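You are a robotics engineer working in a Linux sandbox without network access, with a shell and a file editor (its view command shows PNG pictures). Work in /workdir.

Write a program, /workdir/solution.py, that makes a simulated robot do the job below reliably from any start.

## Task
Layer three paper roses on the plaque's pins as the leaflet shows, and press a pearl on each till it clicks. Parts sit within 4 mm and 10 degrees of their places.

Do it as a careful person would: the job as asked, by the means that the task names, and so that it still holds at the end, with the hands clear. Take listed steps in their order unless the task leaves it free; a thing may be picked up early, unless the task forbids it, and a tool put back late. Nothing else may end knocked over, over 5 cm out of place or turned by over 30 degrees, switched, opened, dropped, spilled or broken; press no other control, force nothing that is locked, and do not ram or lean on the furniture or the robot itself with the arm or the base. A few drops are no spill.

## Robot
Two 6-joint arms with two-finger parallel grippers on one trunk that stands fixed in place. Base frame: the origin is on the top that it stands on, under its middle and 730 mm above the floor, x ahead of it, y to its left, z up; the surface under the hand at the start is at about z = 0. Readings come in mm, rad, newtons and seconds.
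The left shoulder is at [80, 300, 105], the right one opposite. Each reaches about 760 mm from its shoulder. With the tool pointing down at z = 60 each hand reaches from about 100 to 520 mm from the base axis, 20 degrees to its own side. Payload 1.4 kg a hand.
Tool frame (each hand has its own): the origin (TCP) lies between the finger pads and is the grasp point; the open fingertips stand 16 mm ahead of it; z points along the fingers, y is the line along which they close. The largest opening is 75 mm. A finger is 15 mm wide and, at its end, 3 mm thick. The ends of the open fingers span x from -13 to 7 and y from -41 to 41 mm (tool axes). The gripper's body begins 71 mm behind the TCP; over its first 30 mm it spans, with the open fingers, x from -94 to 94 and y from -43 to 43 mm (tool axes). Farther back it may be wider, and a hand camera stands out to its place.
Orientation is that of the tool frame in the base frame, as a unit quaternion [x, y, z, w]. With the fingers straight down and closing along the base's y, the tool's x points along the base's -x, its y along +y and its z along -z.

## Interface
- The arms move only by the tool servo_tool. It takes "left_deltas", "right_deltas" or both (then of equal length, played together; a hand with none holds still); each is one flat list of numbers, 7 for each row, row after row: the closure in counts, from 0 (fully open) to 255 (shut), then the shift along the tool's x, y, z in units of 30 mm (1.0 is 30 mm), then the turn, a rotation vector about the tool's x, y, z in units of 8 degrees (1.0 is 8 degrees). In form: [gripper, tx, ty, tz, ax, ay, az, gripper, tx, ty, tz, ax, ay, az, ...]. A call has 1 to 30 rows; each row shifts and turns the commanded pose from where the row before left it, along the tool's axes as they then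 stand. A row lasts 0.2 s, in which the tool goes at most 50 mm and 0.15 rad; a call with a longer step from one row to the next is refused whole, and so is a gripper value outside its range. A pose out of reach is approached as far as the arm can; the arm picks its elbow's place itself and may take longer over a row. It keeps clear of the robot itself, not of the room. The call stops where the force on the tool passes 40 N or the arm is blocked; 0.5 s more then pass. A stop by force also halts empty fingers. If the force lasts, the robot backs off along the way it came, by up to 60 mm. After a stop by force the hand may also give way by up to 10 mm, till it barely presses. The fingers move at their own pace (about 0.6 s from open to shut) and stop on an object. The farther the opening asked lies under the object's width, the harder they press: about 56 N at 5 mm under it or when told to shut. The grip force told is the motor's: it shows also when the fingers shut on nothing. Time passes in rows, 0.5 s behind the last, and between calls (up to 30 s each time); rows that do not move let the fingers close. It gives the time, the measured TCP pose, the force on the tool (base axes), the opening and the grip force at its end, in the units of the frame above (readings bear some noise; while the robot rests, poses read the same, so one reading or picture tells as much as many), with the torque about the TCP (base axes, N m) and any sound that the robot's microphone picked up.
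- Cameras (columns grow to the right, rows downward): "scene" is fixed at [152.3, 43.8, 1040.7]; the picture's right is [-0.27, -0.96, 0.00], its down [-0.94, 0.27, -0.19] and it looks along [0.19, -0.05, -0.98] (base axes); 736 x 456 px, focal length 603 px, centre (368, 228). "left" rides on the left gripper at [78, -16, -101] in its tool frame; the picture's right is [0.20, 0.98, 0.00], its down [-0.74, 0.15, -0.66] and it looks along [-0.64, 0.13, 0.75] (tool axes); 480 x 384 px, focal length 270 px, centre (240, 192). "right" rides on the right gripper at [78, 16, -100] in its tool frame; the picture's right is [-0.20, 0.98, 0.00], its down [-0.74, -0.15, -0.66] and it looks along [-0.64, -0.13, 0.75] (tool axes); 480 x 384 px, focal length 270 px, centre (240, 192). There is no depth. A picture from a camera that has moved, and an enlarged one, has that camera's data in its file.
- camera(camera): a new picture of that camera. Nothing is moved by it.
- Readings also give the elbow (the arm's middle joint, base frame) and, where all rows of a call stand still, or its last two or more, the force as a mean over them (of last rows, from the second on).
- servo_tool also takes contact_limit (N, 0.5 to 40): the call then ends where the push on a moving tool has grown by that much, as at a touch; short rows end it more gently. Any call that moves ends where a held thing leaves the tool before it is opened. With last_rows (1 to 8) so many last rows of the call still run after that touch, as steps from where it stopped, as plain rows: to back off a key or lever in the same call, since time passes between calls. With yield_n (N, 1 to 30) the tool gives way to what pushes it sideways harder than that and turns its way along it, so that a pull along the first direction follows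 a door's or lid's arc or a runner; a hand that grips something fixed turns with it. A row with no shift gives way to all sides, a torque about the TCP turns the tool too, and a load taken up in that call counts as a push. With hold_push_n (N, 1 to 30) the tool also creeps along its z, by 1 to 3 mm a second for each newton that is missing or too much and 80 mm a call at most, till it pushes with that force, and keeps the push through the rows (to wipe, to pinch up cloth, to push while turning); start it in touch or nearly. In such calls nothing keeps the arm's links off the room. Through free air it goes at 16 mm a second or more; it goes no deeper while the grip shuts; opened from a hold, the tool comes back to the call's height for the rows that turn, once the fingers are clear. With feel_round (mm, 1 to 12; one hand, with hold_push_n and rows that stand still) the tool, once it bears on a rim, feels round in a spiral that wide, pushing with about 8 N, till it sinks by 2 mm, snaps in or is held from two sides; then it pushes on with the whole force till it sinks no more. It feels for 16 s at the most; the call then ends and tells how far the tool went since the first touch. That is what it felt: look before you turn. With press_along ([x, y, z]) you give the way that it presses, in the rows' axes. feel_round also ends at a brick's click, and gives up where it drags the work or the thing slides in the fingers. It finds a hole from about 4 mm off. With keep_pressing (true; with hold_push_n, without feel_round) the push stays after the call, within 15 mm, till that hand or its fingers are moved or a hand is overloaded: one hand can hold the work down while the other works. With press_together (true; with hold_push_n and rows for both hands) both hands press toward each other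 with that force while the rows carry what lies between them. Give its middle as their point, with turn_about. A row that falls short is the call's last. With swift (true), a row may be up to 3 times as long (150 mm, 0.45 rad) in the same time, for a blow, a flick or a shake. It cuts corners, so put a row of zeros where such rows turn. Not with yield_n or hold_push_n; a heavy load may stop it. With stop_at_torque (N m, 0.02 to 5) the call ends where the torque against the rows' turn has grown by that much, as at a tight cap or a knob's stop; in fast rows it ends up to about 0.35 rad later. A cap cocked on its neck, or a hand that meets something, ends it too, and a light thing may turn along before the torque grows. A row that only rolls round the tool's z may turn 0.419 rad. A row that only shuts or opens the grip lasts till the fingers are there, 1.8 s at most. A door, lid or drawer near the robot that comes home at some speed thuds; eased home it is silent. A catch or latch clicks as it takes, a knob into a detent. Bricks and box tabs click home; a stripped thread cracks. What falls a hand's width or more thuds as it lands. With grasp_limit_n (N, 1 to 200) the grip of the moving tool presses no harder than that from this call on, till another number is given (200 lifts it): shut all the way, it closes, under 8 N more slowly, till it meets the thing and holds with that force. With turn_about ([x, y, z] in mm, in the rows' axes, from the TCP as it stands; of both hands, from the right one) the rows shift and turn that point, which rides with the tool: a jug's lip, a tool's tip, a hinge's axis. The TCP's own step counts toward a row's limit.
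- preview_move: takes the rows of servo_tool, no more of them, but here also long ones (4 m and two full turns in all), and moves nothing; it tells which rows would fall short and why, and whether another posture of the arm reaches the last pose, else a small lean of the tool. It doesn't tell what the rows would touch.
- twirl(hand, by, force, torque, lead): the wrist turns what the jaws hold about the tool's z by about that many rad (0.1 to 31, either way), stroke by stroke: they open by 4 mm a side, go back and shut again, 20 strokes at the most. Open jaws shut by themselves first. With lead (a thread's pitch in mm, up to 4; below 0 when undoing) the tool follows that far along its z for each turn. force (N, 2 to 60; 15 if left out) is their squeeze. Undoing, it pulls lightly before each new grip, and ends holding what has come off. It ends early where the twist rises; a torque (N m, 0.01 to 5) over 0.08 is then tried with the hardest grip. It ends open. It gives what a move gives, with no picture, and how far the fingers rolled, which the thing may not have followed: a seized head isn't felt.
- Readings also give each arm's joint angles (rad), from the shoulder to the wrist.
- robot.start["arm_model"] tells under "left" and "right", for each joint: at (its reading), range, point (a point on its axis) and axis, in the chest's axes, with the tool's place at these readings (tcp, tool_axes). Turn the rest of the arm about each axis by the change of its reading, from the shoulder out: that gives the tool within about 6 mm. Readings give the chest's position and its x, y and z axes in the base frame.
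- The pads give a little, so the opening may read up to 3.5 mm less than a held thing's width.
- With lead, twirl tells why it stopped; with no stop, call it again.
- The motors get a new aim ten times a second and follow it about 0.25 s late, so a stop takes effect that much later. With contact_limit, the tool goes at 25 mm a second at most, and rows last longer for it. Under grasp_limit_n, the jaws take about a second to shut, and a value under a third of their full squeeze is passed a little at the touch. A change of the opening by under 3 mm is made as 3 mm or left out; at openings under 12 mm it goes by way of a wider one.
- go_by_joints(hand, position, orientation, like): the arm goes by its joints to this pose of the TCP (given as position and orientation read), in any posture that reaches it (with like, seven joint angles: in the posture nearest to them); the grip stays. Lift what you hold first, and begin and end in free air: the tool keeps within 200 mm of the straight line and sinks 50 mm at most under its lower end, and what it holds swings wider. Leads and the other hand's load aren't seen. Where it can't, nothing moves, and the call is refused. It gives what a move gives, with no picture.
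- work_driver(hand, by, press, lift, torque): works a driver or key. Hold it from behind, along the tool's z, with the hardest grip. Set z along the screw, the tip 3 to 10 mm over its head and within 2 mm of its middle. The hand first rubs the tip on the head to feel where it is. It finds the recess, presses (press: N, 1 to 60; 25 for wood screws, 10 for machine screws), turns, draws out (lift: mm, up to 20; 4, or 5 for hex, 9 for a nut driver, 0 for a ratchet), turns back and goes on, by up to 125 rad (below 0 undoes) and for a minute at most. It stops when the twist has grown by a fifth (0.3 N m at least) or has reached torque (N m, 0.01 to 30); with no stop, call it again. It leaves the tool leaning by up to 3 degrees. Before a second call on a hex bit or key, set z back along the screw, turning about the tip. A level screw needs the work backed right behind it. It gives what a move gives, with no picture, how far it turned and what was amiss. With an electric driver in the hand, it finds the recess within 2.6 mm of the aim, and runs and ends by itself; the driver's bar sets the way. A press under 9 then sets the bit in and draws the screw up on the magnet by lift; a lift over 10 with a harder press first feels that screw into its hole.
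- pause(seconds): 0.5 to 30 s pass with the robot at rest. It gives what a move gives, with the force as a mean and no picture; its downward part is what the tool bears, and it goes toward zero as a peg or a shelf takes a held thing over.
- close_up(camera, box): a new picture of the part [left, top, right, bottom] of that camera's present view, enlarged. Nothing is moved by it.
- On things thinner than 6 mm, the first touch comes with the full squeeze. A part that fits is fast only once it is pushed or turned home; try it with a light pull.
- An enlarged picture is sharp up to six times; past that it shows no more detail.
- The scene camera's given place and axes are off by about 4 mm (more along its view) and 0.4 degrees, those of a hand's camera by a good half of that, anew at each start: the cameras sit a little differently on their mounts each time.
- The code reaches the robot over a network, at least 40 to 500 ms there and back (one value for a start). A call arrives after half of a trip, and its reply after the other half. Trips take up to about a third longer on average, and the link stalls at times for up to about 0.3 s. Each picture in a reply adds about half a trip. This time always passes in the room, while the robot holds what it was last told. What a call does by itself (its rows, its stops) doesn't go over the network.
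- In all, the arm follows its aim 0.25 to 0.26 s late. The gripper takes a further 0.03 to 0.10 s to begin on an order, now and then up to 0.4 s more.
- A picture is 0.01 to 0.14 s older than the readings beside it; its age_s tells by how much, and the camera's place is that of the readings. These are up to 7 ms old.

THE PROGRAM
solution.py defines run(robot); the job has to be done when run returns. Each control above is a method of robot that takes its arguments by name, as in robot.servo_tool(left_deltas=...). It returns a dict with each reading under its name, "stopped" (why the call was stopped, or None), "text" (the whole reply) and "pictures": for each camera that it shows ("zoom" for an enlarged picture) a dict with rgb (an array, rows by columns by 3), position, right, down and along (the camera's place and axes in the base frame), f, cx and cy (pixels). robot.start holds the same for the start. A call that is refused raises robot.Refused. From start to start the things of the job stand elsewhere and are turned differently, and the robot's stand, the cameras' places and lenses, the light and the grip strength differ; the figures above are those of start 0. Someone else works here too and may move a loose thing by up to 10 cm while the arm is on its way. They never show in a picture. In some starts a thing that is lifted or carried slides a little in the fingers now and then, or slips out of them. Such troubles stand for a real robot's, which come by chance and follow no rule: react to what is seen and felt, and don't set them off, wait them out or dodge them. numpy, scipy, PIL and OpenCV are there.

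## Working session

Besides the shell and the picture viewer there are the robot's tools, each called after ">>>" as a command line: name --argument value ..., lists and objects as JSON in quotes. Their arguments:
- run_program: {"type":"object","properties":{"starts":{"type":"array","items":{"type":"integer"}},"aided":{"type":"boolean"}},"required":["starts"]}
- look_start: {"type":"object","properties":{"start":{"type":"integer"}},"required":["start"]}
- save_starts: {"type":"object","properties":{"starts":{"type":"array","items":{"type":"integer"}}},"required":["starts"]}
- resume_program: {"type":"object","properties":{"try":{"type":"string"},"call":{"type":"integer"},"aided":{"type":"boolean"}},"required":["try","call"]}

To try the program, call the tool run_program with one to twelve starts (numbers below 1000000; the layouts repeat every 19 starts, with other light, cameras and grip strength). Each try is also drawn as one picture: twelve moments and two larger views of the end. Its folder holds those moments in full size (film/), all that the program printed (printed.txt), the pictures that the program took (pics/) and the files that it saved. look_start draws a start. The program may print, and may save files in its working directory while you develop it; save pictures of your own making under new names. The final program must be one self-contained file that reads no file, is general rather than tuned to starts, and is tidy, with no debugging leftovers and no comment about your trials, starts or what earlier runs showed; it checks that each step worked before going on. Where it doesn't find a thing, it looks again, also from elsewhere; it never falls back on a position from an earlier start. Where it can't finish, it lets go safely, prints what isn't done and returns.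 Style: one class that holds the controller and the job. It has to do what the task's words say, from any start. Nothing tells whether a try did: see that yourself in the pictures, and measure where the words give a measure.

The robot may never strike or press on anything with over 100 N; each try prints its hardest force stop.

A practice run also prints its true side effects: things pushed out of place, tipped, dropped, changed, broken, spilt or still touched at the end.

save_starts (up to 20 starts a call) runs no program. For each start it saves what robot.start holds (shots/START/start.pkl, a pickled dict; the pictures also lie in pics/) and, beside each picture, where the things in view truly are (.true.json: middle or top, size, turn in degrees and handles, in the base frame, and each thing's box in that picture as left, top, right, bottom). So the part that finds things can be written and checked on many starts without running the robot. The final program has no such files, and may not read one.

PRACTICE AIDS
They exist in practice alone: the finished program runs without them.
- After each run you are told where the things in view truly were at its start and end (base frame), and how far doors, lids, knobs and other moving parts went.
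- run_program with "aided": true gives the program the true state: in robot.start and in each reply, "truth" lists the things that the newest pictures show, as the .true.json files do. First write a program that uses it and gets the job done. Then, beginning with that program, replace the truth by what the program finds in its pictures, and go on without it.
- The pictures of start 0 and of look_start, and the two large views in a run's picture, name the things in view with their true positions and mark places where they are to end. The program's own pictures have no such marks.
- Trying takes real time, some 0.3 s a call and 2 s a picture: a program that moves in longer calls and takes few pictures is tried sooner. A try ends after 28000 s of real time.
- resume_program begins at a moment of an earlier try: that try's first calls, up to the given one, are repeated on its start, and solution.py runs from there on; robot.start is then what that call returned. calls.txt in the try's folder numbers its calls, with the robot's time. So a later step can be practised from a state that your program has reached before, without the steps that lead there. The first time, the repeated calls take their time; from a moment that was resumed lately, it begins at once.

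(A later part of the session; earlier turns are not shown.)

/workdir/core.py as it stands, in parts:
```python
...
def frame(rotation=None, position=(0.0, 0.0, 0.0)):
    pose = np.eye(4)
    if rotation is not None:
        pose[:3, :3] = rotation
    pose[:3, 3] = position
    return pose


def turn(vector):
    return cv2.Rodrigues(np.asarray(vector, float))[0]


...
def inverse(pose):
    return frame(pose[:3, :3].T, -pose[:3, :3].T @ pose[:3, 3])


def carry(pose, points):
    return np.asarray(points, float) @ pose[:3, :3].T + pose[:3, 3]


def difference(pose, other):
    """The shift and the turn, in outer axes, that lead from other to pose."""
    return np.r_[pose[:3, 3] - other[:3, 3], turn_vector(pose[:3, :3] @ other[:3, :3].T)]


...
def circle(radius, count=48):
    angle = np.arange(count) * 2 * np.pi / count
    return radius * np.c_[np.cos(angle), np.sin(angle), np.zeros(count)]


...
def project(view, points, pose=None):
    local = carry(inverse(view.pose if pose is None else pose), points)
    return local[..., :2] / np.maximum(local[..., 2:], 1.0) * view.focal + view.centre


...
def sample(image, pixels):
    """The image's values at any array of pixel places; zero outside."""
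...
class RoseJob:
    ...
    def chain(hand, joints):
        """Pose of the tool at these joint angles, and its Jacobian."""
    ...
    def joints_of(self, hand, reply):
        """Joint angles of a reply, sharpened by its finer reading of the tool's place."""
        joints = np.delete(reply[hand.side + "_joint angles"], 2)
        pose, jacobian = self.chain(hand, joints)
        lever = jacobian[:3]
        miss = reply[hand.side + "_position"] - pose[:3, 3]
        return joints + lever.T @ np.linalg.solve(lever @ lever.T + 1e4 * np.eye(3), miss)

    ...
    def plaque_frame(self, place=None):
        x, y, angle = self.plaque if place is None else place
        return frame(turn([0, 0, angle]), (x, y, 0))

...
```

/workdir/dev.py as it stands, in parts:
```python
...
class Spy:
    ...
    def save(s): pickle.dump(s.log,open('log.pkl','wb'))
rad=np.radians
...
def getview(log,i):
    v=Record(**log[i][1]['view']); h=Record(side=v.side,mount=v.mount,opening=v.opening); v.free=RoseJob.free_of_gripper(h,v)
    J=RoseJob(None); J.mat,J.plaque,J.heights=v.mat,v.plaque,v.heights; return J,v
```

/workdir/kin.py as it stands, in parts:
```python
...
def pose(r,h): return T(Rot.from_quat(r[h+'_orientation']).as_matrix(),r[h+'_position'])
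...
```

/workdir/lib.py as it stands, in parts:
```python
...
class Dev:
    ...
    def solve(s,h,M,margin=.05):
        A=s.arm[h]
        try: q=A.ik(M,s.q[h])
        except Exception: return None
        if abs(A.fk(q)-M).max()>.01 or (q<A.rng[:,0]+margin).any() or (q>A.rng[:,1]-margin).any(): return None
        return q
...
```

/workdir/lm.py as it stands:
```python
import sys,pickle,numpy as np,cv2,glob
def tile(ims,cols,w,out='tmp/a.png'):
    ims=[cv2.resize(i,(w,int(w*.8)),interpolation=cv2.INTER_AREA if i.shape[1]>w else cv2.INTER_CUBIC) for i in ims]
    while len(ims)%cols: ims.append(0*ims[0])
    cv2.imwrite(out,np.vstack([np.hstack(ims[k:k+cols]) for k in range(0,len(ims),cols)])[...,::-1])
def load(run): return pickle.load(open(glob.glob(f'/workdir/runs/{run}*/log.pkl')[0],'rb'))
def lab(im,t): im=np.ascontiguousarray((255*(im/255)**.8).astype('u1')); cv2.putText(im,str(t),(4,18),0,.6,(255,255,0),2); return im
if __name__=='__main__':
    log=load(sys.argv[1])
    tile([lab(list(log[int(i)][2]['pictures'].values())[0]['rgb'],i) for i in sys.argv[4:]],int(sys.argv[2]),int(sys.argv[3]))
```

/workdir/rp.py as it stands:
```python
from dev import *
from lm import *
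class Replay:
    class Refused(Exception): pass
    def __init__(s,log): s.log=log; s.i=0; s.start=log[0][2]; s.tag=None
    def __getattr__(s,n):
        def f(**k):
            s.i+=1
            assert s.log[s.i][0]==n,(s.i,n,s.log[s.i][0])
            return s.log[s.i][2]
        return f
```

View /workdir/tmp/a.png

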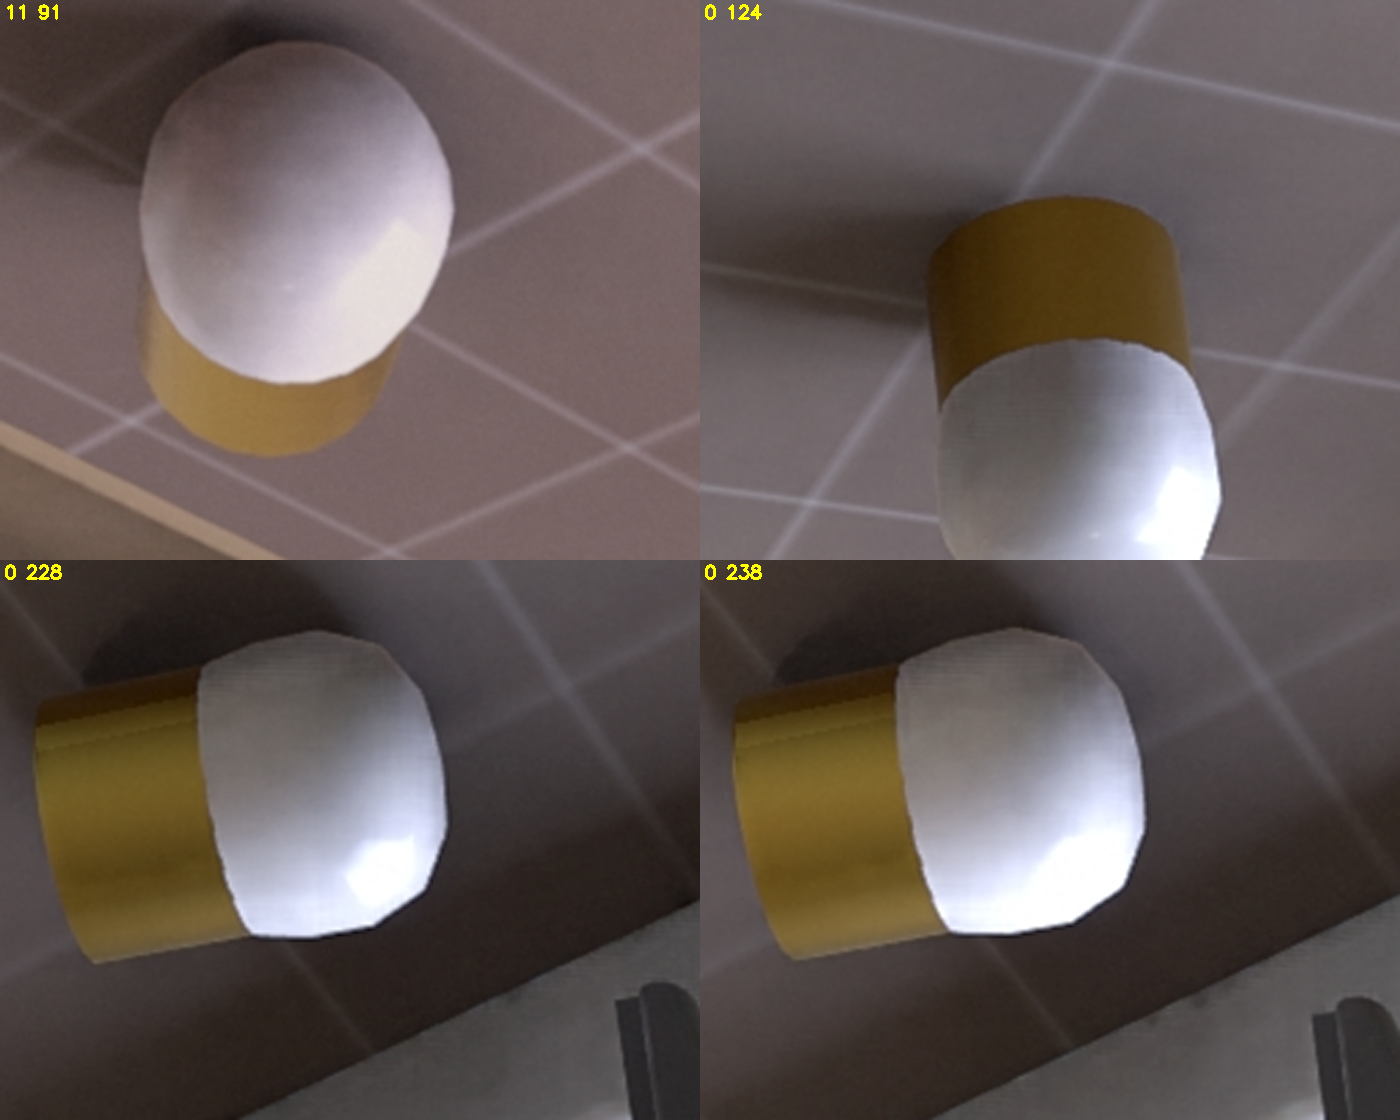

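```bash
cd /workdir; cat > t30.py <<'E'
from rp import *
Z=pickle.load(open('tmp/Z14.pkl','rb')); ims=[]
want={11:{141:0,150:0,164:0,167:0,237:2,246:2,250:2,271:2,275:2},0:{147:0,156:0,170:0,320:2,329:2},18:{159:0,168:0,182:0,186:0}}
for st,i,J,z in Z:
    if i not in want[st]: continue
    k=want[st][i]; im=z.rgb.copy(); true=np.r_[J.mat-[50,0],0]; print(st,i,J.plaque-true)
    for pl,c in ((J.plaque,(255,0,0)),(true,(0,160,0))):
        P=carry(J.plaque_frame(pl),[*PINS[k],0])
        for h in (23,38):
            for u in project(z,P+h*UP+circle(2,14)): cv2.circle(im,tuple((u*4).round().astype(int)),4,c,-1,shift=2)
    ims.append(lab(im[:200,120:370],f'{st}:{i}'))
tile(ims,4,480)
E
python t30.py
```

```text
11 141 [-0.6   0.08  0.  ]
11 150 [ 0.26  0.06 -0.  ]
11 164 [ 0.26  0.06 -0.  ]
11 237 [-0.87  0.86  0.01]
11 246 [-0.92  0.94  0.01]
11 250 [-0.92  0.94  0.01]
11 271 [-0.92  0.94  0.01]
0 147 [-1.29  0.22  0.  ]
0 156 [-0.8   0.71  0.  ]
0 170 [-0.8   0.71  0.  ]
0 320 [-0.94  0.95  0.01]
0 329 [-0.96  0.97  0.01]
18 159 [-0.93 -0.41 -0.01]
18 168 [-0.96 -0.51 -0.01]
18 182 [-0.96 -0.51 -0.01]
```

View /workdir/tmp/a.png

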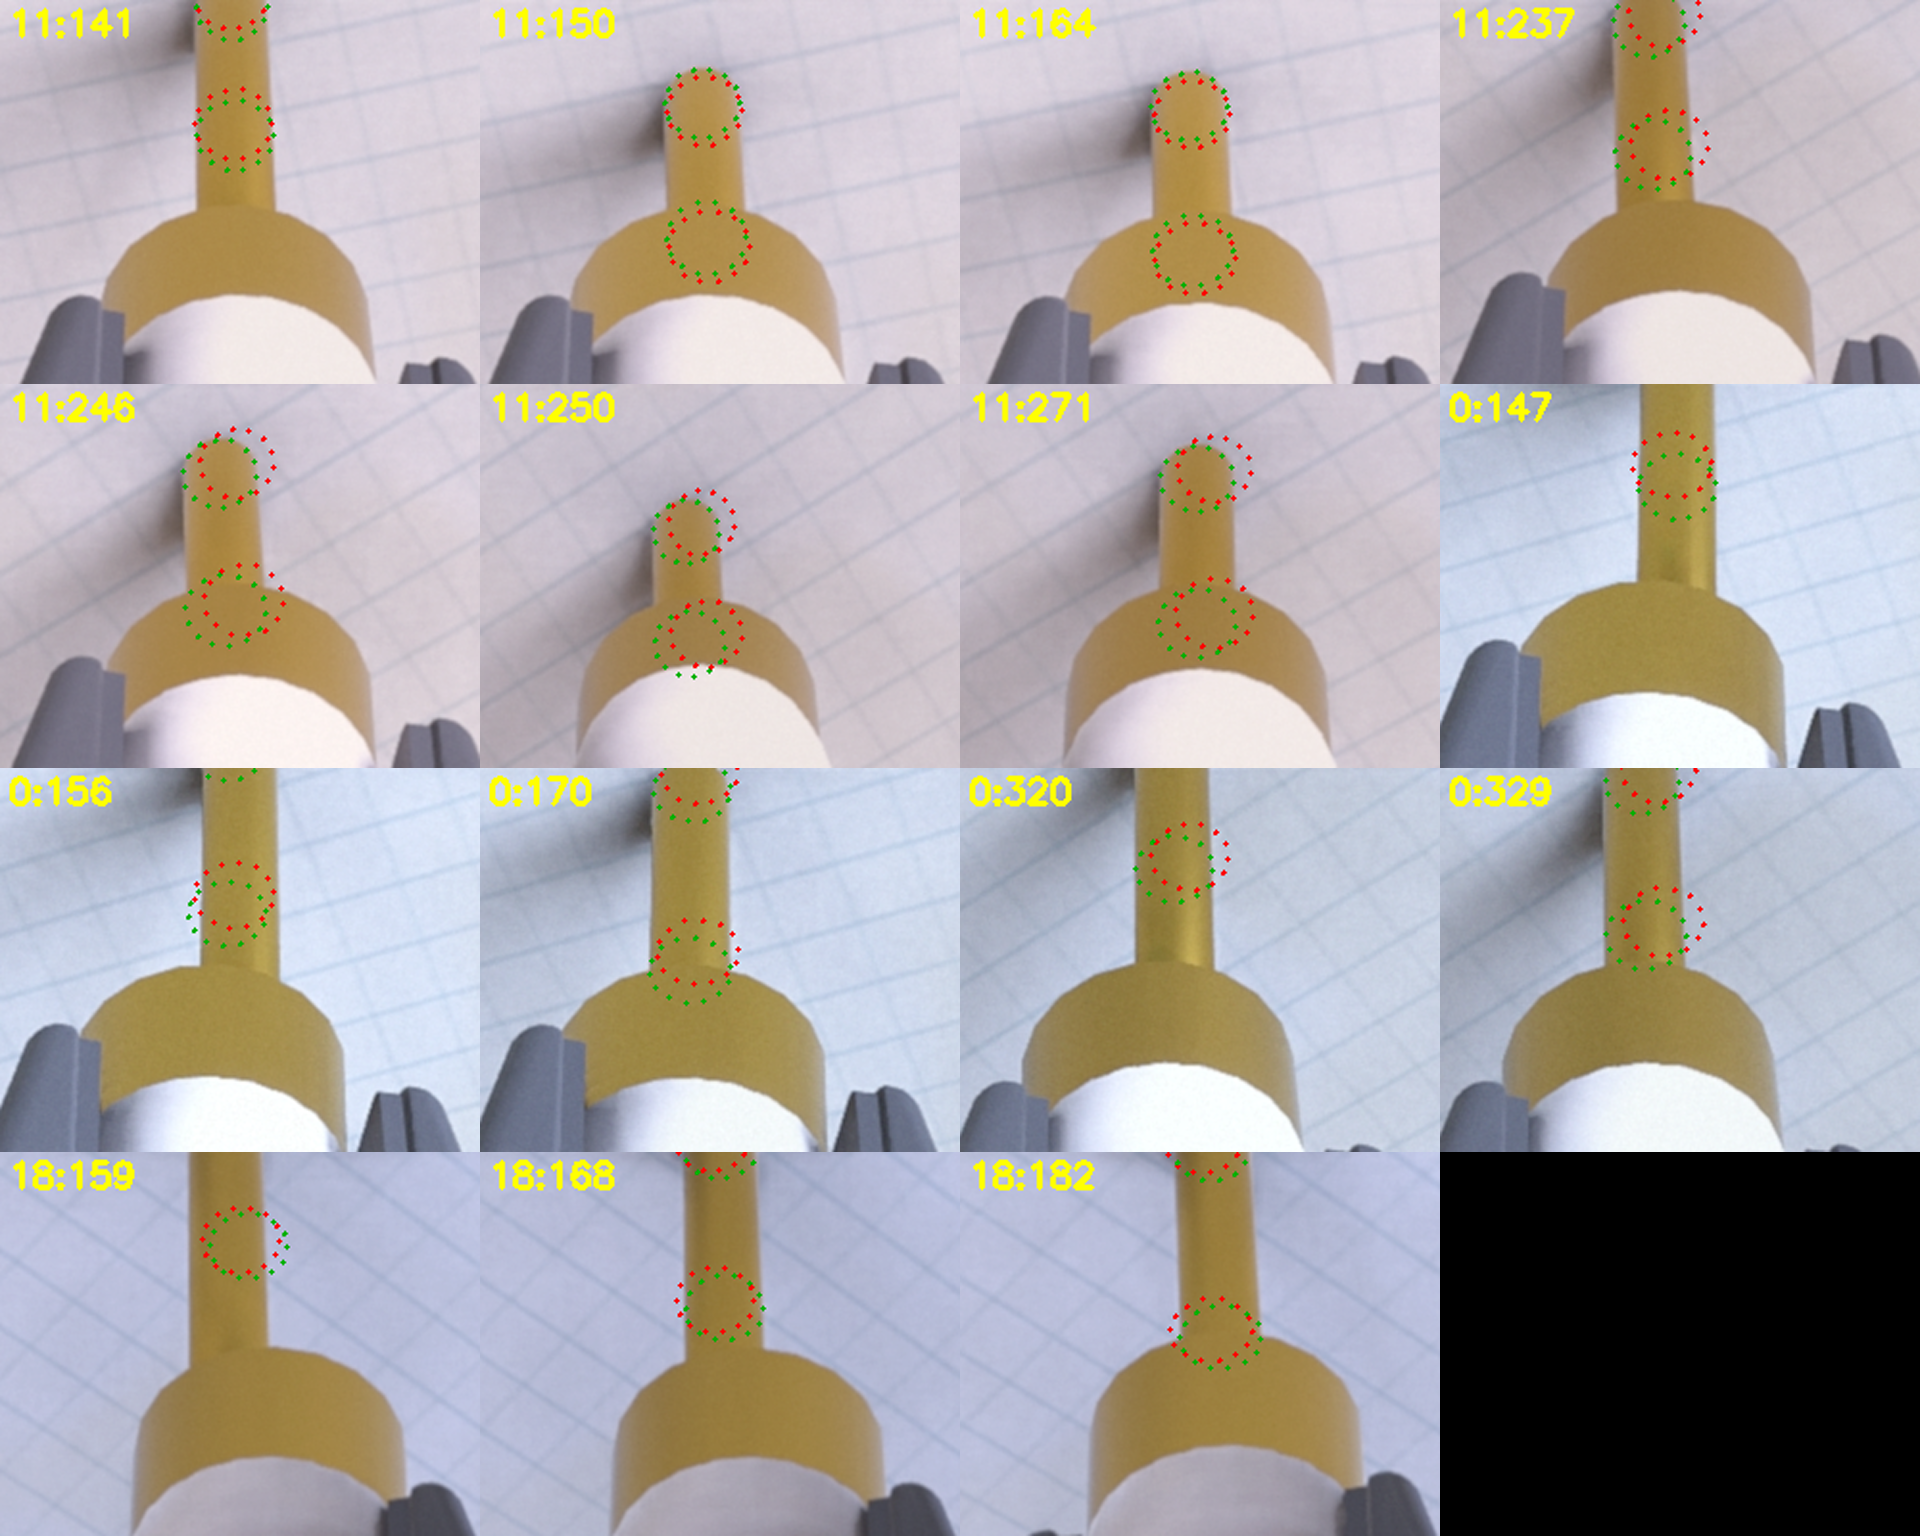

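```bash
cd /workdir; cat > t31.py <<'E'
from rp import *
rows=[]; keep=[]
for st in (11,0,18):
    log=load(f'014_start{st}')
    for i,(n,k,r) in enumerate(log):
        if n=='camera' and 'view' in k and k['view']['plaque'] is not None and k['view']['grid']>25:
            J,v=getview(log,i); J.plaque=np.r_[J.mat-[50,0],0]; F=J.plaque_frame(); eye=carry(inverse(F),v.pose[:3,3])
            level=ndimage.gaussian_filter(v.rgb.min(2).astype(np.float32),.7)
            for ax in (0,1):
                for sg in (-1,1):
                    run=np.arange(6-PLAQUE_HALF[1-ax],PLAQUE_HALF[1-ax]-5,3.); e=np.full((len(run),3),PLAQUE_TOP); e[:,ax]=sg*PLAQUE_HALF[ax]; e[:,1-ax]=run
                    off=np.arange(-4,4.01,.1); L=e[:,None]+off[:,None]*sg*np.eye(3)[ax]
                    px=project(v,carry(F,L)); ok=(sample(v.free,px)>.99).all(1)&(np.linalg.norm(e-eye,axis=1)<190)
                    if ok.sum()<8: continue
                    pr=sample(level,px[ok]); d=pr[:,:-6]-pr[:,6:]; b=off[3:-3][d.argmax(1)]
                    rows.append((st,i,ax,sg,(sg*eye[ax]-PLAQUE_HALF[ax])/(eye[2]-23),np.median(b),np.std(b),eye[2],ok.sum()))
R=np.array(rows); np.save('tmp/pe.npy',R)
for ax in (0,1):
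    for sg in (-1,1):
        r=R[(R[:,2]==ax)&(R[:,3]==sg)]; print('edge',ax,sg)
        for lo,hi in ((-3,-.8),(-.8,-.5),(-.5,-.25),(-.25,-.1),(-.1,0),(0,.1),(.1,.25),(.25,.5),(.5,3)):
            m=(r[:,4]>=lo)&(r[:,4]<hi)
            if m.any(): print('  ',lo,hi,m.sum(),np.percentile(r[m,5],[10,50,90]),np.median(r[m,6]).round(2))
E
python t31.py
```

```text
edge 0 -1
   -0.1 0 24 [-0.43 -0.4  -0.3 ] 0.06
   0 0.1 5 [-0.3 -0.2 -0.2] 0.06
   0.1 0.25 10 [-0.68 -0.5  -0.15] 0.39
   0.25 0.5 5 [-0.3  -0.3  -0.04] 0.09
   0.5 3 5 [-0.14  0.2   0.36] 0.14
edge 0 1
   -3 -0.8 7 [-1.89 -1.6  -1.4 ] 0.12
   -0.8 -0.5 1 [-1.2 -1.2 -1.2] 0.07
   -0.5 -0.25 6 [-1.1  -0.95 -0.8 ] 0.08
   -0.25 -0.1 2 [-0.88 -0.8  -0.72] 0.08
   -0.1 0 1 [-0.7 -0.7 -0.7] 0.07
   0.5 3 3 [0.28 1.   1.76] 0.22
edge 1 -1
   -3 -0.8 1 [-1.4 -1.4 -1.4] 0.08
   -0.8 -0.5 16 [-0.85 -0.8  -0.7 ] 0.11
   -0.25 -0.1 2 [-0.6 -0.6 -0.6] 0.1
   0 0.1 1 [-0.8 -0.8 -0.8] 0.17
   0.1 0.25 3 [-0.68 -0.6  -0.6 ] 0.08
   0.5 3 8 [-0.6  -0.5  -0.07] 0.17
edge 1 1
   -3 -0.8 5 [-1.12 -0.9  -0.68] 0.12
   -0.8 -0.5 9 [-0.52 -0.4  -0.3 ] 0.11
   -0.5 -0.25 1 [-0.2 -0.2 -0.2] 0.07
   -0.25 -0.1 9 [-0.1  0.   0. ] 0.14
   -0.1 0 6 [0.05 0.1  0.38] 0.13
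   0.25 0.5 4 [0.74 2.5  3.7 ] 0.5
   0.5 3 1 [0.9 0.9 0.9] 0.78
```

```bash
cd /workdir; cat > t32.py <<'E'
from rp import *
def aims_of(log,side):
    """replay the commanded poses: joint aims for every row"""
    class R: start=log[0][2]
    J=RoseJob(R); H=J.hands[side]; pose=J.chain(H,H.aim)[0]; q=H.aim.copy(); out={}
    for i,(n,k,r) in enumerate(log):
        if n=='servo_tool' and side+'_deltas' in k:
            A=[]
            for row in np.reshape(k[side+'_deltas'],(-1,7)):
                pose=pose@frame(turn(row[4:]*rad(8)),row[1:4]*30)
                for _ in range(4):
                    p,Jm=J.chain(H,q); q=q+np.linalg.solve(Jm,difference(pose,p))
                A.append(q.copy())
            out[i]=(np.array(A),J.joints_of(H,r))
    return J,H,out
if __name__=='__main__':
    np.set_printoptions(precision=1,suppress=True,linewidth=220)
    log=load(sys.argv[1]); J,H,out=aims_of(log,sys.argv[2]); last=None
    for i,(A,q) in out.items():
        if int(sys.argv[3])<=i<=int(sys.argv[4]) and last is not None:
            print(i,len(A),'lead',(A[max(-2,-len(A))]-last)*1e3,'went',(q-last)*1e3,'slack',(A[-1]-q)*1e3,'dz',(J.chain(H,q)[0]-J.chain(H,last)[0])[:3,3])
        last=q
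    print(q, J.chain(H,out[int(sys.argv[3])+1][1] if int(sys.argv[3])+1 in out else q)[1][:3])
E
python t32.py 014_start18 right 135 166; python t32.py 014_start0 left 300 329
```

```text
136 4 lead [  0.8  40.2  -4.4  16.6 -17.   -1.9] went [ -1.8  17.5 -11.6  11.2  -2.    0. ] slack [ 2.7  4.2  7.3 -7.1 -2.5 -1.9] dz [-0.2 -1.1 -5. ]
137 4 lead [  1.4  27.6   2.1 -16.3 -18.   -0.1] went [ -0.8   8.9 -28.5   6.4  -0.7  -0.1] slack [  2.2  -0.7  30.6 -10.8  -4.6  -0.1] dz [2.1 2.3 2.7]
138 4 lead [  1.4  34.4   2.1  18.9 -20.8  -0.1] went [-0.6 13.5  0.9 12.7 -4.5  0.1] slack [ 2.   1.2  1.2 -6.8 -1.9 -0.3] dz [-2.5 -2.5 -6.1]
140 4 lead [  0.9  24.3  -5.9 -15.4  14.3  -1.9] went [ -0.2   2.2 -23.8   3.1   2.1  -0. ] slack [ 1.1  2.  18.  -6.  -0.7 -1.9] dz [2.3 2.2 4.5]
141 4 lead [ 1.4 31.6  2.1 16.5 17.  -0.1] went [ 0.3  6.8 -6.6 12.7  1.9  0. ] slack [ 1.1  4.2  8.8 -8.8  2.  -0.1] dz [-1.2 -1.8 -1.4]
142 4 lead [  1.4  30.    2.1 -16.9  16.3  -0.1] went [ 2.1 15.2 -8.6  2.5 -0.   0. ] slack [-0.7 -6.4 10.7 -7.2  2.8 -0.1] dz [-0.5  1.  -4.8]
144 4 lead [ 0.5  0.7 -4.4  7.  -1.4 -2.1] went [-1.5 -0.7 13.5 -1.1 -1.5 -0.1] slack [  2.    1.4 -17.9   3.3   0.1  -1.9] dz [-0.9 -1.8 -2.7]
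145 4 lead [  1.4 -29.6   2.1 -20.9  15.6  -0.1] went [-1.1  0.7  0.6 -8.6  1.7  0.1] slack [ 2.5 -9.8  1.5  0.3 -1.3 -0.2] dz [ 1.8  1.1 -0.6]
146 4 lead [  1.4 -33.8   2.1  12.1 -17.3  -0.1] went [ -0.5 -15.3   1.8   0.8   0.2  -0.1] slack [ 1.9  5.5  0.4 -0.6 -3.8 -0.1] dz [ 0.1 -0.3  6.5]
148 4 lead [  0.3  32.2 -11.8  15.9 -19.5  -2.7] went [ -0.4   1.  -13.8   6.5  -5.8  -0. ] slack [ 0.7 11.1  2.  -0.8  1.8 -2.7] dz [-0.2  1.   2.8]
149 4 lead [ 1.4 34.7  2.1  9.3 14.6 -0.1] went [ 0.1 10.8 -7.7  6.8  1.6  0.1] slack [ 1.4  2.3  9.8 -7.1 -0.5 -0.2] dz [-0.2 -0.6 -3. ]
150 4 lead [ 1.4 28.5  2.1  2.5 15.9 -0.1] went [ 0.3  0.6  0.9 -1.7  0.2 -0.1] slack [ 1.1  6.1  1.3 -0.8  2.1 -0.1] dz [ 0.1  0.3 -0.5]
152 4 lead [ 0.7 36.6 -9.4  4.2 16.2 -2.5] went [-0.1  9.8  2.2 -1.5  0.  -0. ] slack [  0.8   1.6 -11.6   5.8   0.8  -2.5] dz [-0.1 -0.2 -4.9]
153 4 lead [  1.4 -27.2   2.1   5.8  19.8  -0.1] went [-0.7 -0.5 -1.2  2.9 -0.1  0. ] slack [ 2.1 -4.4  3.3 -4.2  2.7 -0.1] dz [-0.1 -0.6  0.5]
154 4 lead [  1.4 -29.4   2.1  -4.4  19.8  -0.1] went [ 0.3 -0.3 -5.4  0.6  4.9  0. ] slack [ 1.1 -3.4  7.5 -5.  -4.  -0.2] dz [1.  0.2 1.3]
156 4 lead [  0.6 -26.4  -6.5   2.3 -19.5  -2.3] went [ 0.2 -0.7 10.8 -6.8 -1.1  0. ] slack [  0.4   3.5 -17.2   9.1  -4.6  -2.4] dz [-0.3  0.1 -2.2]
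157 4 lead [  1.4 -30.2   2.1   9.1 -17.4  -0.1] went [ 0.4  0.5 -5.3  0.7 -3.8 -0.1] slack [ 1.1 -7.8  7.4 -1.7  2.  -0. ] dz [-0.2  1.   1. ]
158 4 lead [  1.4 -31.3   2.1   8.4  -0.3  -0.1] went [-1.6 -0.4 -5.3  6.9 -1.8 -0.1] slack [ 3.  -4.5  7.4 -5.3  1.4 -0.1] dz [-0.1 -0.9  1.5]
160 4 lead [  1.4  29.4   2.1  -4.3 -16.2  -0.1] went [ 0.   0.9  6.8 -4.  -0.   0. ] slack [ 1.4  5.6 -4.7 -0.3 -2.5 -0.1] dz [-0.1 -0.1 -2. ]
161 4 lead [  1.4  32.8   2.1  -4.3 -18.1  -0.1] went [ 0.3 -0.5  5.4 -2.9 -1.1  0. ] slack [ 1.2  6.9 -3.3 -1.5 -1.5 -0.1] dz [-0.4  0.  -1. ]
162 4 lead [ 1.4 36.2  2.1 -4.3 -0.3 -0.1] went [ 0.5 -8.7  1.4 -4.2 -0.2  0.1] slack [ 0.9 15.   0.7 -0.1 -0.1 -0.2] dz [0.4 1.  3.5]
165 4 lead [  0.1  37.5 -10.1  12.6  14.4  -2.6] went [-1.5 10.5 -8.4  7.5  0.8 -2. ] slack [ 1.6  2.2 -1.7  0.7 -0.2 -0.7] dz [ 0.3 -1.1 -2.7]
166 4 lead [ 1.4 33.   2.1  5.1 15.7 -0.1] went [ 0.2  1.7  1.7  2.7  2.6 -0.2] slack [ 1.2  6.5  0.5 -5.8 -0.7  0. ] dz [-0.3 -1.  -1.1]
[ 0.5  1.   0.6  1.3  1.1 -0.9] [[-372.4  -10.2 -104.1 -149.6  131.9  -33. ]
 [ 280.3  -13.1 -134.2 -192.7 -101.1   29. ]
 [   0.  -446.1 -231.    10.    -6.8    1.5]]
300 23 lead [  458.7   776.9 -1292.2   457.2    70.    848.7] went [  451.7   786.9 -1297.3   467.6    57.3   837.9] slack [  0.3  11.4 -11.4   4.9  -3.1  -3.5] dz [  64.7 -253.3   52.4]
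302 4 lead [  0.2  33.2  -4.1  -3.2 -20.6  -1.3] went [ 0.1  0.4  0.2  0.  -1.   0. ] slack [ 0.1 12.4 -4.3 -3.2 -4.3 -1.3] dz [-0.2 -0.1 -0.2]
303 4 lead [  1.2  35.3  -2.7 -19.2 -18.8  -0.6] went [-1.4  2.1  0.1 -9.  -3.8 -0. ] slack [ 2.6  9.4 -2.8  4.   2.1 -0.6] dz [ 1.4 -1.6 -1.1]
304 4 lead [  1.2  33.2  -2.7  18.1 -17.2  -0.6] went [ 0.1  1.1  4.   4.  -2.   0. ] slack [ 1.1 10.8 -6.7  0.8  0.2 -0.6] dz [-1.5  1.1 -1.2]
306 4 lead [ 0.3 32.4 -2.6 14.   0.9 -1.6] went [-1.1  6.4  0.5  3.4  0.4 -0.1] slack [ 1.4  1.2 -3.2 -3.1  0.5 -1.5] dz [-0.3  1.2 -2.6]
307 4 lead [  1.2 -20.4  -2.7 -17.1   0.8  -0.6] went [ 0.8 -0.6  0.  -1.6  0.1 -0. ] slack [ 0.3  1.4 -2.7 -2.   0.7 -0.6] dz [ 0.  -0.5  0.2]
308 4 lead [  1.2 -23.3  -2.7  -1.9  18.4  -0.6] went [ 0.3  0.5 -0.5  1.   5.5  0.1] slack [ 0.9  0.9 -2.2 -2.9 -2.6 -0.8] dz [ 0.5  0.6 -0.1]
310 4 lead [  0.2 -27.4  -3.5 -17.4 -19.7  -1.3] went [ 0.9 -0.3 -0.2 -7.  -4.  -0. ] slack [-0.7  1.1 -3.3  3.2 -0.7 -1.3] dz [ 0.4 -2.  -0. ]
311 4 lead [  1.2 -30.7  -2.7  16.3  18.3  -0.6] went [-1.2 -0.  -0.2  8.8  7.1 -0. ] slack [ 2.4  1.  -2.6 -5.4 -3.9 -0.6] dz [-0.1  2.7  0.3]
312 4 lead [  1.2 -33.8  -2.7 -17.  -21.3  -0.6] went [-0.3 -0.4 -0.6 -0.4 -2.9 -0. ] slack [ 1.5  1.7 -2.2 -4.2 -3.8 -0.6] dz [-0.1 -0.4  0.3]
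314 4 lead [ -0.3 -33.5  -3.1 -19.9 -20.8  -1.7] went [ -1.    0.4 -11.6   0.2  -6.4   0.1] slack [ 0.7  1.1  8.5 -5.5  0.6 -1.8] dz [ 1.1 -2.2  2.4]
315 4 lead [ 1.2 29.3 -2.7 15.9 16.8 -0.6] went [ 2.5 -0.8  1.5  4.2  4.2 -0.1] slack [-1.4  8.8 -4.3 -0.7 -2.3 -0.6] dz [-1.2  0.8  0.1]
316 4 lead [ 1.2 32.8 -2.7 -1.6 18.1 -0.6] went [0.1 0.2 0.1 0.  2.9 0. ] slack [ 1.   7.9 -2.8 -1.6  0.5 -0.6] dz [ 0.3  0.3 -0.1]
318 4 lead [  0.9  37.   -3.7  -2.3 -19.9  -1.2] went [-0.4  0.2  0.1  0.  -4.9 -0. ] slack [ 1.3  8.6 -3.8 -2.3 -0.2 -1.2] dz [-0.5 -0.4 -0.1]
321 4 lead [ 0.5 43.9 -3.1 -2.3 -0.5 -1.2] went [-0.1  4.3  2.6 -2.3  0.1 -0. ] slack [ 0.7  8.  -5.7 -0.  -0.5 -1.2] dz [-0.   0.1 -2.4]
322 4 lead [  1.2  36.1  -2.7 -15.4  -0.6  -0.6] went [ 1.4  9.4 -0.4 -4.3  1.5  0.1] slack [-0.2  4.  -2.3  1.4 -2.  -0.8] dz [ 0.3 -0.9 -3.8]
323 4 lead [ 1.2 35.4 -2.7 -1.3 16.9 -0.6] went [-1.8  7.7 -1.2 -0.   3.3 -0.1] slack [ 3.   5.3 -1.5 -1.2 -1.2 -0.6] dz [ 1.   0.8 -2.9]
326 4 lead [  0.3  35.7  -4.8  13.2 -19.3  -1.7] went [-1.   0.4  0.  -0.3 -0.6 -0.1] slack [ 1.3 13.2 -4.8  1.3 -4.  -1.6] dz [ 0.3  0.2 -0.2]
327 4 lead [  1.2  38.5  -2.7  -1.3 -20.6  -0.6] went [  0.8   3.5 -12.4  10.6  -0.3   0.1] slack [  0.3   9.4   9.6 -11.9  -3.7  -0.7] dz [-0.3 -0.2  1.6]
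[0.8 0.8 0.9 1.4 1.6 0. ] [[-320.5  -18.9 -140.8 -160.7  124.4  -31.6]
 [-281.3   21.2  158.5  180.8  110.4  -30.5]
 [  -0.  -406.4 -216.8   33.7   -2.6    0.3]]
```

```bash
cd /workdir; cat > t33.py <<'E'
from t32 import *
np.set_printoptions(precision=3,suppress=True,linewidth=220)
for run,side,a,b in (('014_start18','right',134,166),('014_start0','left',300,329),('014_start11','left',227,245),('014_start0','left',141,155)):
    log=load(run); J,H,out=aims_of(log,side); last=None
    print(run,H.limits[3],H.limits[2])
    for i,(A,q) in out.items():
        if a<=i<=b and last is not None: print(i,'aim3 max',A[:,3].max().round(3),'end',A[-1,3].round(3),'q',q,'elbow went',round((q-last)[2]*1e3,1),'slack',((A[-1]-q)*1e3).round())
        last=q
E
python t33.py
```

```text
014_start18 [-1.536  1.536] [0.035 3.054]
134 aim3 max 1.484 end 1.47 q [0.913 0.934 0.572 1.478 1.548 0.065] elbow went -1623.1 slack [ 4.  5. 15. -8. -1.  0.]
136 aim3 max 1.495 end 1.482 q [0.911 0.952 0.561 1.49  1.546 0.065] elbow went -11.6 slack [ 3.  4.  7. -7. -3. -2.]
137 aim3 max 1.485 end 1.485 q [0.91  0.961 0.532 1.496 1.545 0.065] elbow went -28.5 slack [  2.  -1.  31. -11.  -5.  -0.]
138 aim3 max 1.515 end 1.502 q [0.909 0.974 0.533 1.509 1.541 0.065] elbow went 0.9 slack [ 2.  1.  1. -7. -2. -0.]
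140 aim3 max 1.506 end 1.506 q [0.909 0.976 0.509 1.512 1.543 0.065] elbow went -23.8 slack [ 1.  2. 18. -6. -1. -2.]
141 aim3 max 1.528 end 1.516 q [0.91  0.983 0.503 1.524 1.545 0.065] elbow went -6.6 slack [ 1.  4.  9. -9.  2. -0.]
142 aim3 max 1.52 end 1.52 q [0.912 0.998 0.494 1.527 1.545 0.065] elbow went -8.6 slack [-1. -6. 11. -7.  3. -0.]
144 aim3 max 1.534 end 1.529 q [0.91  0.997 0.508 1.526 1.543 0.065] elbow went 13.5 slack [  2.   1. -18.   3.   0.  -2.]
145 aim3 max 1.518 end 1.518 q [0.909 0.998 0.508 1.517 1.545 0.065] elbow went 0.6 slack [  2. -10.   2.   0.  -1.  -0.]
146 aim3 max 1.529 end 1.517 q [0.909 0.983 0.51  1.518 1.545 0.065] elbow went 1.8 slack [ 2.  6.  0. -1. -4. -0.]
148 aim3 max 1.534 end 1.524 q [0.908 0.984 0.496 1.525 1.539 0.065] elbow went -13.8 slack [ 1. 11.  2. -1.  2. -3.]
149 aim3 max 1.534 end 1.524 q [0.908 0.995 0.488 1.531 1.541 0.065] elbow went -7.7 slack [ 1.  2. 10. -7. -0. -0.]
150 aim3 max 1.534 end 1.529 q [0.909 0.995 0.489 1.53  1.541 0.065] elbow went 0.9 slack [ 1.  6.  1. -1.  2. -0.]
152 aim3 max 1.534 end 1.534 q [0.909 1.005 0.491 1.528 1.541 0.065] elbow went 2.2 slack [  1.   2. -12.   6.   1.  -2.]
153 aim3 max 1.534 end 1.527 q [0.908 1.005 0.49  1.531 1.541 0.065] elbow went -1.2 slack [ 2. -4.  3. -4.  3. -0.]
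154 aim3 max 1.527 end 1.527 q [0.908 1.004 0.485 1.532 1.546 0.065] elbow went -5.4 slack [ 1. -3.  8. -5. -4. -0.]
156 aim3 max 1.534 end 1.534 q [0.908 1.004 0.496 1.525 1.545 0.065] elbow went 10.8 slack [  0.   3. -17.   9.  -5.  -2.]
157 aim3 max 1.534 end 1.524 q [0.909 1.004 0.49  1.525 1.541 0.065] elbow went -5.3 slack [ 1. -8.  7. -2.  2. -0.]
158 aim3 max 1.534 end 1.527 q [0.907 1.004 0.485 1.532 1.539 0.065] elbow went -5.3 slack [ 3. -4.  7. -5.  1. -0.]
160 aim3 max 1.528 end 1.528 q [0.907 1.005 0.492 1.528 1.539 0.065] elbow went 6.8 slack [ 1.  6. -5. -0. -2. -0.]
161 aim3 max 1.524 end 1.524 q [0.907 1.004 0.497 1.525 1.538 0.065] elbow went 5.4 slack [ 1.  7. -3. -1. -1. -0.]
162 aim3 max 1.521 end 1.521 q [0.908 0.995 0.499 1.521 1.538 0.065] elbow went 1.4 slack [ 1. 15.  1. -0. -0. -0.]
165 aim3 max 1.534 end 1.529 q [0.907 1.006 0.49  1.529 1.539 0.063] elbow went -8.4 slack [ 2.  2. -2.  1. -0. -1.]
166 aim3 max 1.534 end 1.526 q [0.907 1.008 0.492 1.532 1.541 0.063] elbow went 1.7 slack [ 1.  7.  0. -6. -1.  0.]
014_start0 [-1.536  1.536] [0.035 3.054]
300 aim3 max 1.481 end 1.405 q [0.846 0.767 0.909 1.4   1.567 0.044] elbow went -1297.3 slack [  0.  11. -11.   5.  -3.  -4.]
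302 aim3 max 1.397 end 1.397 q [0.847 0.768 0.909 1.4   1.566 0.044] elbow went 0.2 slack [ 0. 12. -4. -3. -4. -1.]
303 aim3 max 1.395 end 1.395 q [0.845 0.77  0.909 1.391 1.562 0.044] elbow went 0.1 slack [ 3.  9. -3.  4.  2. -1.]
304 aim3 max 1.409 end 1.396 q [0.845 0.771 0.913 1.395 1.56  0.044] elbow went 4.0 slack [ 1. 11. -7.  1.  0. -1.]
306 aim3 max 1.409 end 1.395 q [0.844 0.777 0.914 1.399 1.56  0.044] elbow went 0.5 slack [ 1.  1. -3. -3.  1. -1.]
307 aim3 max 1.395 end 1.395 q [0.845 0.777 0.914 1.397 1.56  0.044] elbow went 0.0 slack [ 0.  1. -3. -2.  1. -1.]
308 aim3 max 1.395 end 1.395 q [0.845 0.777 0.913 1.398 1.566 0.044] elbow went -0.5 slack [ 1.  1. -2. -3. -3. -1.]
310 aim3 max 1.394 end 1.394 q [0.846 0.777 0.913 1.391 1.562 0.044] elbow went -0.2 slack [-1.  1. -3.  3. -1. -1.]
311 aim3 max 1.407 end 1.394 q [0.845 0.777 0.913 1.4   1.569 0.044] elbow went -0.2 slack [ 2.  1. -3. -5. -4. -1.]
312 aim3 max 1.395 end 1.395 q [0.845 0.776 0.912 1.399 1.566 0.044] elbow went -0.6 slack [ 1.  2. -2. -4. -4. -1.]
314 aim3 max 1.394 end 1.394 q [0.843 0.777 0.9   1.4   1.56  0.044] elbow went -11.6 slack [ 1.  1.  9. -5.  1. -2.]
315 aim3 max 1.415 end 1.403 q [0.846 0.776 0.902 1.404 1.564 0.044] elbow went 1.5 slack [-1.  9. -4. -1. -2. -1.]
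316 aim3 max 1.402 end 1.402 q [0.846 0.776 0.902 1.404 1.567 0.044] elbow went 0.1 slack [ 1.  8. -3. -2.  1. -1.]
318 aim3 max 1.402 end 1.402 q [0.846 0.776 0.902 1.404 1.562 0.044] elbow went 0.1 slack [ 1.  9. -4. -2. -0. -1.]
321 aim3 max 1.402 end 1.402 q [0.846 0.781 0.905 1.402 1.562 0.044] elbow went 2.6 slack [ 1.  8. -6. -0. -1. -1.]
322 aim3 max 1.399 end 1.399 q [0.847 0.79  0.904 1.397 1.564 0.044] elbow went -0.4 slack [-0.  4. -2.  1. -2. -1.]
323 aim3 max 1.396 end 1.396 q [0.845 0.798 0.903 1.397 1.567 0.044] elbow went -1.2 slack [ 3.  5. -2. -1. -1. -1.]
326 aim3 max 1.41 end 1.398 q [0.844 0.798 0.903 1.397 1.566 0.044] elbow went 0.0 slack [ 1. 13. -5.  1. -4. -2.]
327 aim3 max 1.396 end 1.396 q [0.845 0.802 0.891 1.408 1.566 0.044] elbow went -12.4 slack [  0.   9.  10. -12.  -4.  -1.]
014_start11 [-1.536  1.536] [0.035 3.054]
227 aim3 max 1.46 end 1.39 q [ 0.777  0.668  1.073  1.391  1.56  -0.077] elbow went -1018.0 slack [-3. 10.  1. -1. 10. -3.]
229 aim3 max 1.405 end 1.39 q [ 0.778  0.686  1.072  1.394  1.571 -0.077] elbow went -1.3 slack [-3.  0.  1. -4.  4. -1.]
230 aim3 max 1.408 end 1.394 q [ 0.777  0.691  1.072  1.398  1.573 -0.077] elbow went 0.6 slack [-2. -0. -3. -5.  4. -3.]
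231 aim3 max 1.393 end 1.393 q [ 0.777  0.691  1.072  1.398  1.574 -0.077] elbow went -0.1 slack [-3.  1. -3. -5.  2. -3.]
233 aim3 max 1.392 end 1.392 q [ 0.777  0.691  1.071  1.395  1.576 -0.077] elbow went -0.6 slack [-2. -4. -0. -3.  0. -0.]
234 aim3 max 1.392 end 1.392 q [ 0.776  0.69   1.072  1.395  1.575 -0.077] elbow went 0.2 slack [-2. -2. -3. -3. -1. -3.]
235 aim3 max 1.393 end 1.393 q [ 0.777  0.691  1.07   1.395  1.574 -0.077] elbow went -1.9 slack [-3. -2. -1. -2. -1. -3.]
238 aim3 max 1.39 end 1.39 q [ 0.777  0.697  1.069  1.393  1.576 -0.077] elbow went -0.4 slack [-3. -2.  1. -3. -1. -1.]
239 aim3 max 1.407 end 1.392 q [ 0.777  0.699  1.068  1.395  1.576 -0.077] elbow went -1.1 slack [-3.  6. -2. -3.  1. -3.]
240 aim3 max 1.408 end 1.393 q [ 0.777  0.702  1.068  1.395  1.576 -0.077] elbow went -0.4 slack [-2.  5. -2. -1.  0. -3.]
243 aim3 max 1.389 end 1.389 q [ 0.778  0.703  1.068  1.393  1.576 -0.077] elbow went 0.4 slack [-4.  5.  3. -4. -1. -1.]
244 aim3 max 1.408 end 1.394 q [ 0.778  0.712  1.067  1.394  1.573 -0.077] elbow went -1.0 slack [-2.  0. -2. -0.  4. -3.]
014_start0 [-1.536  1.536] [0.035 3.054]
141 aim3 max 1.48 end 1.098 q [0.558 0.303 1.634 1.105 1.557 0.04 ] elbow went 1144.3 slack [ 0. -7.  6. -7. -3.  1.]
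143 aim3 max 1.101 end 1.101 q [0.556 0.316 1.635 1.103 1.558 0.04 ] elbow went 0.5 slack [ 3. -0. -2. -1.  6.  1.]
144 aim3 max 1.102 end 1.102 q [0.558 0.315 1.635 1.095 1.559 0.04 ] elbow went 0.2 slack [-0.  0. -2.  7.  2.  1.]
145 aim3 max 1.116 end 1.102 q [0.56  0.311 1.635 1.101 1.564 0.04 ] elbow went -0.0 slack [-1.  5. -2.  1.  0.  1.]
148 aim3 max 1.099 end 1.099 q [0.556 0.315 1.635 1.095 1.564 0.04 ] elbow went 0.2 slack [ 3.  8. -1.  4.  1.  0.]
149 aim3 max 1.112 end 1.098 q [0.557 0.323 1.635 1.1   1.562 0.04 ] elbow went -0.0 slack [ 1.  6. -2. -2.  0.  1.]
150 aim3 max 1.097 end 1.097 q [0.559 0.323 1.635 1.1   1.562 0.04 ] elbow went 0.0 slack [-0. 12. -2. -2.  1.  1.]
153 aim3 max 1.097 end 1.097 q [0.559 0.324 1.635 1.1   1.562 0.04 ] elbow went -0.1 slack [ 1. 11. -1. -3.  2.  1.]
154 aim3 max 1.097 end 1.097 q [0.557 0.324 1.635 1.099 1.562 0.04 ] elbow went -0.2 slack [ 3. 14. -1. -2.  1.  1.]
```

```bash
cd /workdir; python - <<'E'
from rp import *
log=load('014_start11')
for i in (156,282,286): print(log[i][2]['text']); print(list(log[i][2]))
E
sed -n 130,140p runs/014_start18/calls.txt | cut -c1-400
```

```text
clock: 255.4
left_position: [344.7, 171.2, 69.6]
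left_orientation: [0.253, 0.967, 0.003, -0.018]
left_contact_force: [5.6, -2.0, 9.8]
left_mean force: [5.45, -2.83, 10.72]
left_moment: [0.0, 0.03, -0.04]
left_opening: 12.2
left_grip_force: 49.6
left_joint angles: [0.436, 0.375, 0.0, 1.606, 1.199, 1.571, -0.077]
left_elbow: [166.0, 251.0, 351.1]
right_position: [217.0, -360.3, 187.6]
right_orientation: [0.182, 0.974, -0.04, 0.127]
right_contact_force: [-0.5, -0.4, -0.4]
right_mean force: [-0.19, 0.22, 0.24]
right_moment: [0.02, 0.02, 0.0]
right_opening: 75.0
right_grip_force: 0.0
right_joint angles: [-0.335, -0.428, 0.0, 1.892, 1.414, 1.611, 0.03]
right_elbow: [-24.7, -271.0, 344.9]
left joints allow a turn about the tool's z of: [2.094, -2.269]
chest position: [0.1, 0.2, 105.0]
chest axes: [[1.0, 0.0, 0.0001], [0.0, 1.0, 0.0001], [-0.0001, -0.0001, 1.0]]
heard: snap
['stopped', 'text', 'clock', 'left_position', 'left_orientation', 'left_contact_force', 'left_mean force', 'left_moment', 'left_opening', 'left_grip_force', 'left_joint angles', 'left_elbow', 'right_position', 'right_orientation', 'right_contact_force', 'right_mean force', 'right_moment', 'right_opening', 'right_grip_force', 'right_joint angles', 'right_elbow', "left joints allow a turn about the tool's z of", 'chest position', 'chest axes', 'heard', 'pictures']
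clock: 440.4
left_position: [298.8, 100.5, 39.6]
left_orientation: [0.043, 0.999, -0.015, 0.0]
left_contact_force: [-2.5, 3.8, -0.8]
left_moment: [-0.06, -0.02, -0.06]
left_opening: 26.0
left_grip_force: 0.0
left_joint angles: [0.613, 0.321, 0.0, 1.792, 1.011, 1.546, 0.527]
left_elbow: [144.9, 241.1, 355.9]
right_position: [217.3, -360.3, 187.3]
right_orientation: [0.183, 0.974, -0.039, 0.126]
right_contact_force: [0.5, 0.7, 0.9]
right_moment: [-0.01, -0.02, -0.01]
right_opening: 75.0
right_grip_force: 0.0
right_joint angles: [-0.335, -0.426, 0.0, 1.892, 1.412, 1.611, 0.03]
right_elbow: [-24.1, -271.1, 345.2]
left joints allow a turn about the tool's z of: [2.793, -1.571]
chest position: [0.1, 0.2, 105.0]
chest axes: [[1.0, 0.0, 0.0], [0.0, 1.0, 0.0], [0.0, 0.0, 1.0]]
stopped in row 4 (left hand): the force on the tool changed by as much as was asked; the commanded pose now lies on the row's line, as far along as the tool got
['stopped', 'text', 'clock', 'left_position', 'left_orientation', 'left_contact_force', 'left_moment', 'left_opening', 'left_grip_force', 'left_joint angles', 'left_elbow', 'right_position', 'right_orientation', 'right_contact_force', 'right_moment', 'right_opening', 'right_grip_force', 'right_joint angles', 'right_elbow', "left joints allow a turn about the tool's z of", 'chest position', 'chest axes', 'stopped in row 4 (left hand)', 'pictures']
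clock: 447.2
left_position: [299.1, 102.2, 62.9]
left_orientation: [0.043, 0.999, -0.009, -0.007]
left_contact_force: [1.0, 0.0, -3.4]
left_moment: [-0.05, -0.09, -0.02]
left_opening: 26.0
left_grip_force: 0.0
left_joint angles: [0.607, 0.314, 0.0, 1.712, 1.119, 1.546, 0.522]
left_elbow: [143.2, 242.0, 356.0]
right_position: [217.3, -360.3, 187.2]
right_orientation: [0.183, 0.974, -0.039, 0.126]
right_contact_force: [-0.6, 0.0, 0.8]
right_moment: [-0.01, 0.0, 0.02]
right_opening: 75.0
right_grip_force: 0.1
right_joint angles: [-0.335, -0.426, 0.0, 1.892, 1.412, 1.611, 0.03]
right_elbow: [-24.1, -271.1, 345.2]
chest position: [0.1, 0.2, 105.0]
chest axes: [[1.0, 0.0, 0.0], [0.0, 1.0, 0.0], [0.0, 0.0, 1.0]]
['stopped', 'text', 'clock', 'left_position', 'left_orientation', 'left_contact_force', 'left_moment', 'left_opening', 'left_grip_force', 'left_joint angles', 'left_elbow', 'right_position', 'right_orientation', 'right_contact_force', 'right_moment', 'right_opening', 'right_grip_force', 'right_joint angles', 'right_elbow', 'chest position', 'chest axes', 'pictures']
130 238.8 s servo_tool
131 242.2 s servo_tool
132 242.5 s camera
133 242.9 s close_up
134 249.1 s servo_tool
135 249.6 s camera
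136 251.4 s servo_tool
137 253.1 s servo_tool
138 254.7 s servo_tool
139 255.0 s camera
140 256.8 s servo_tool
```

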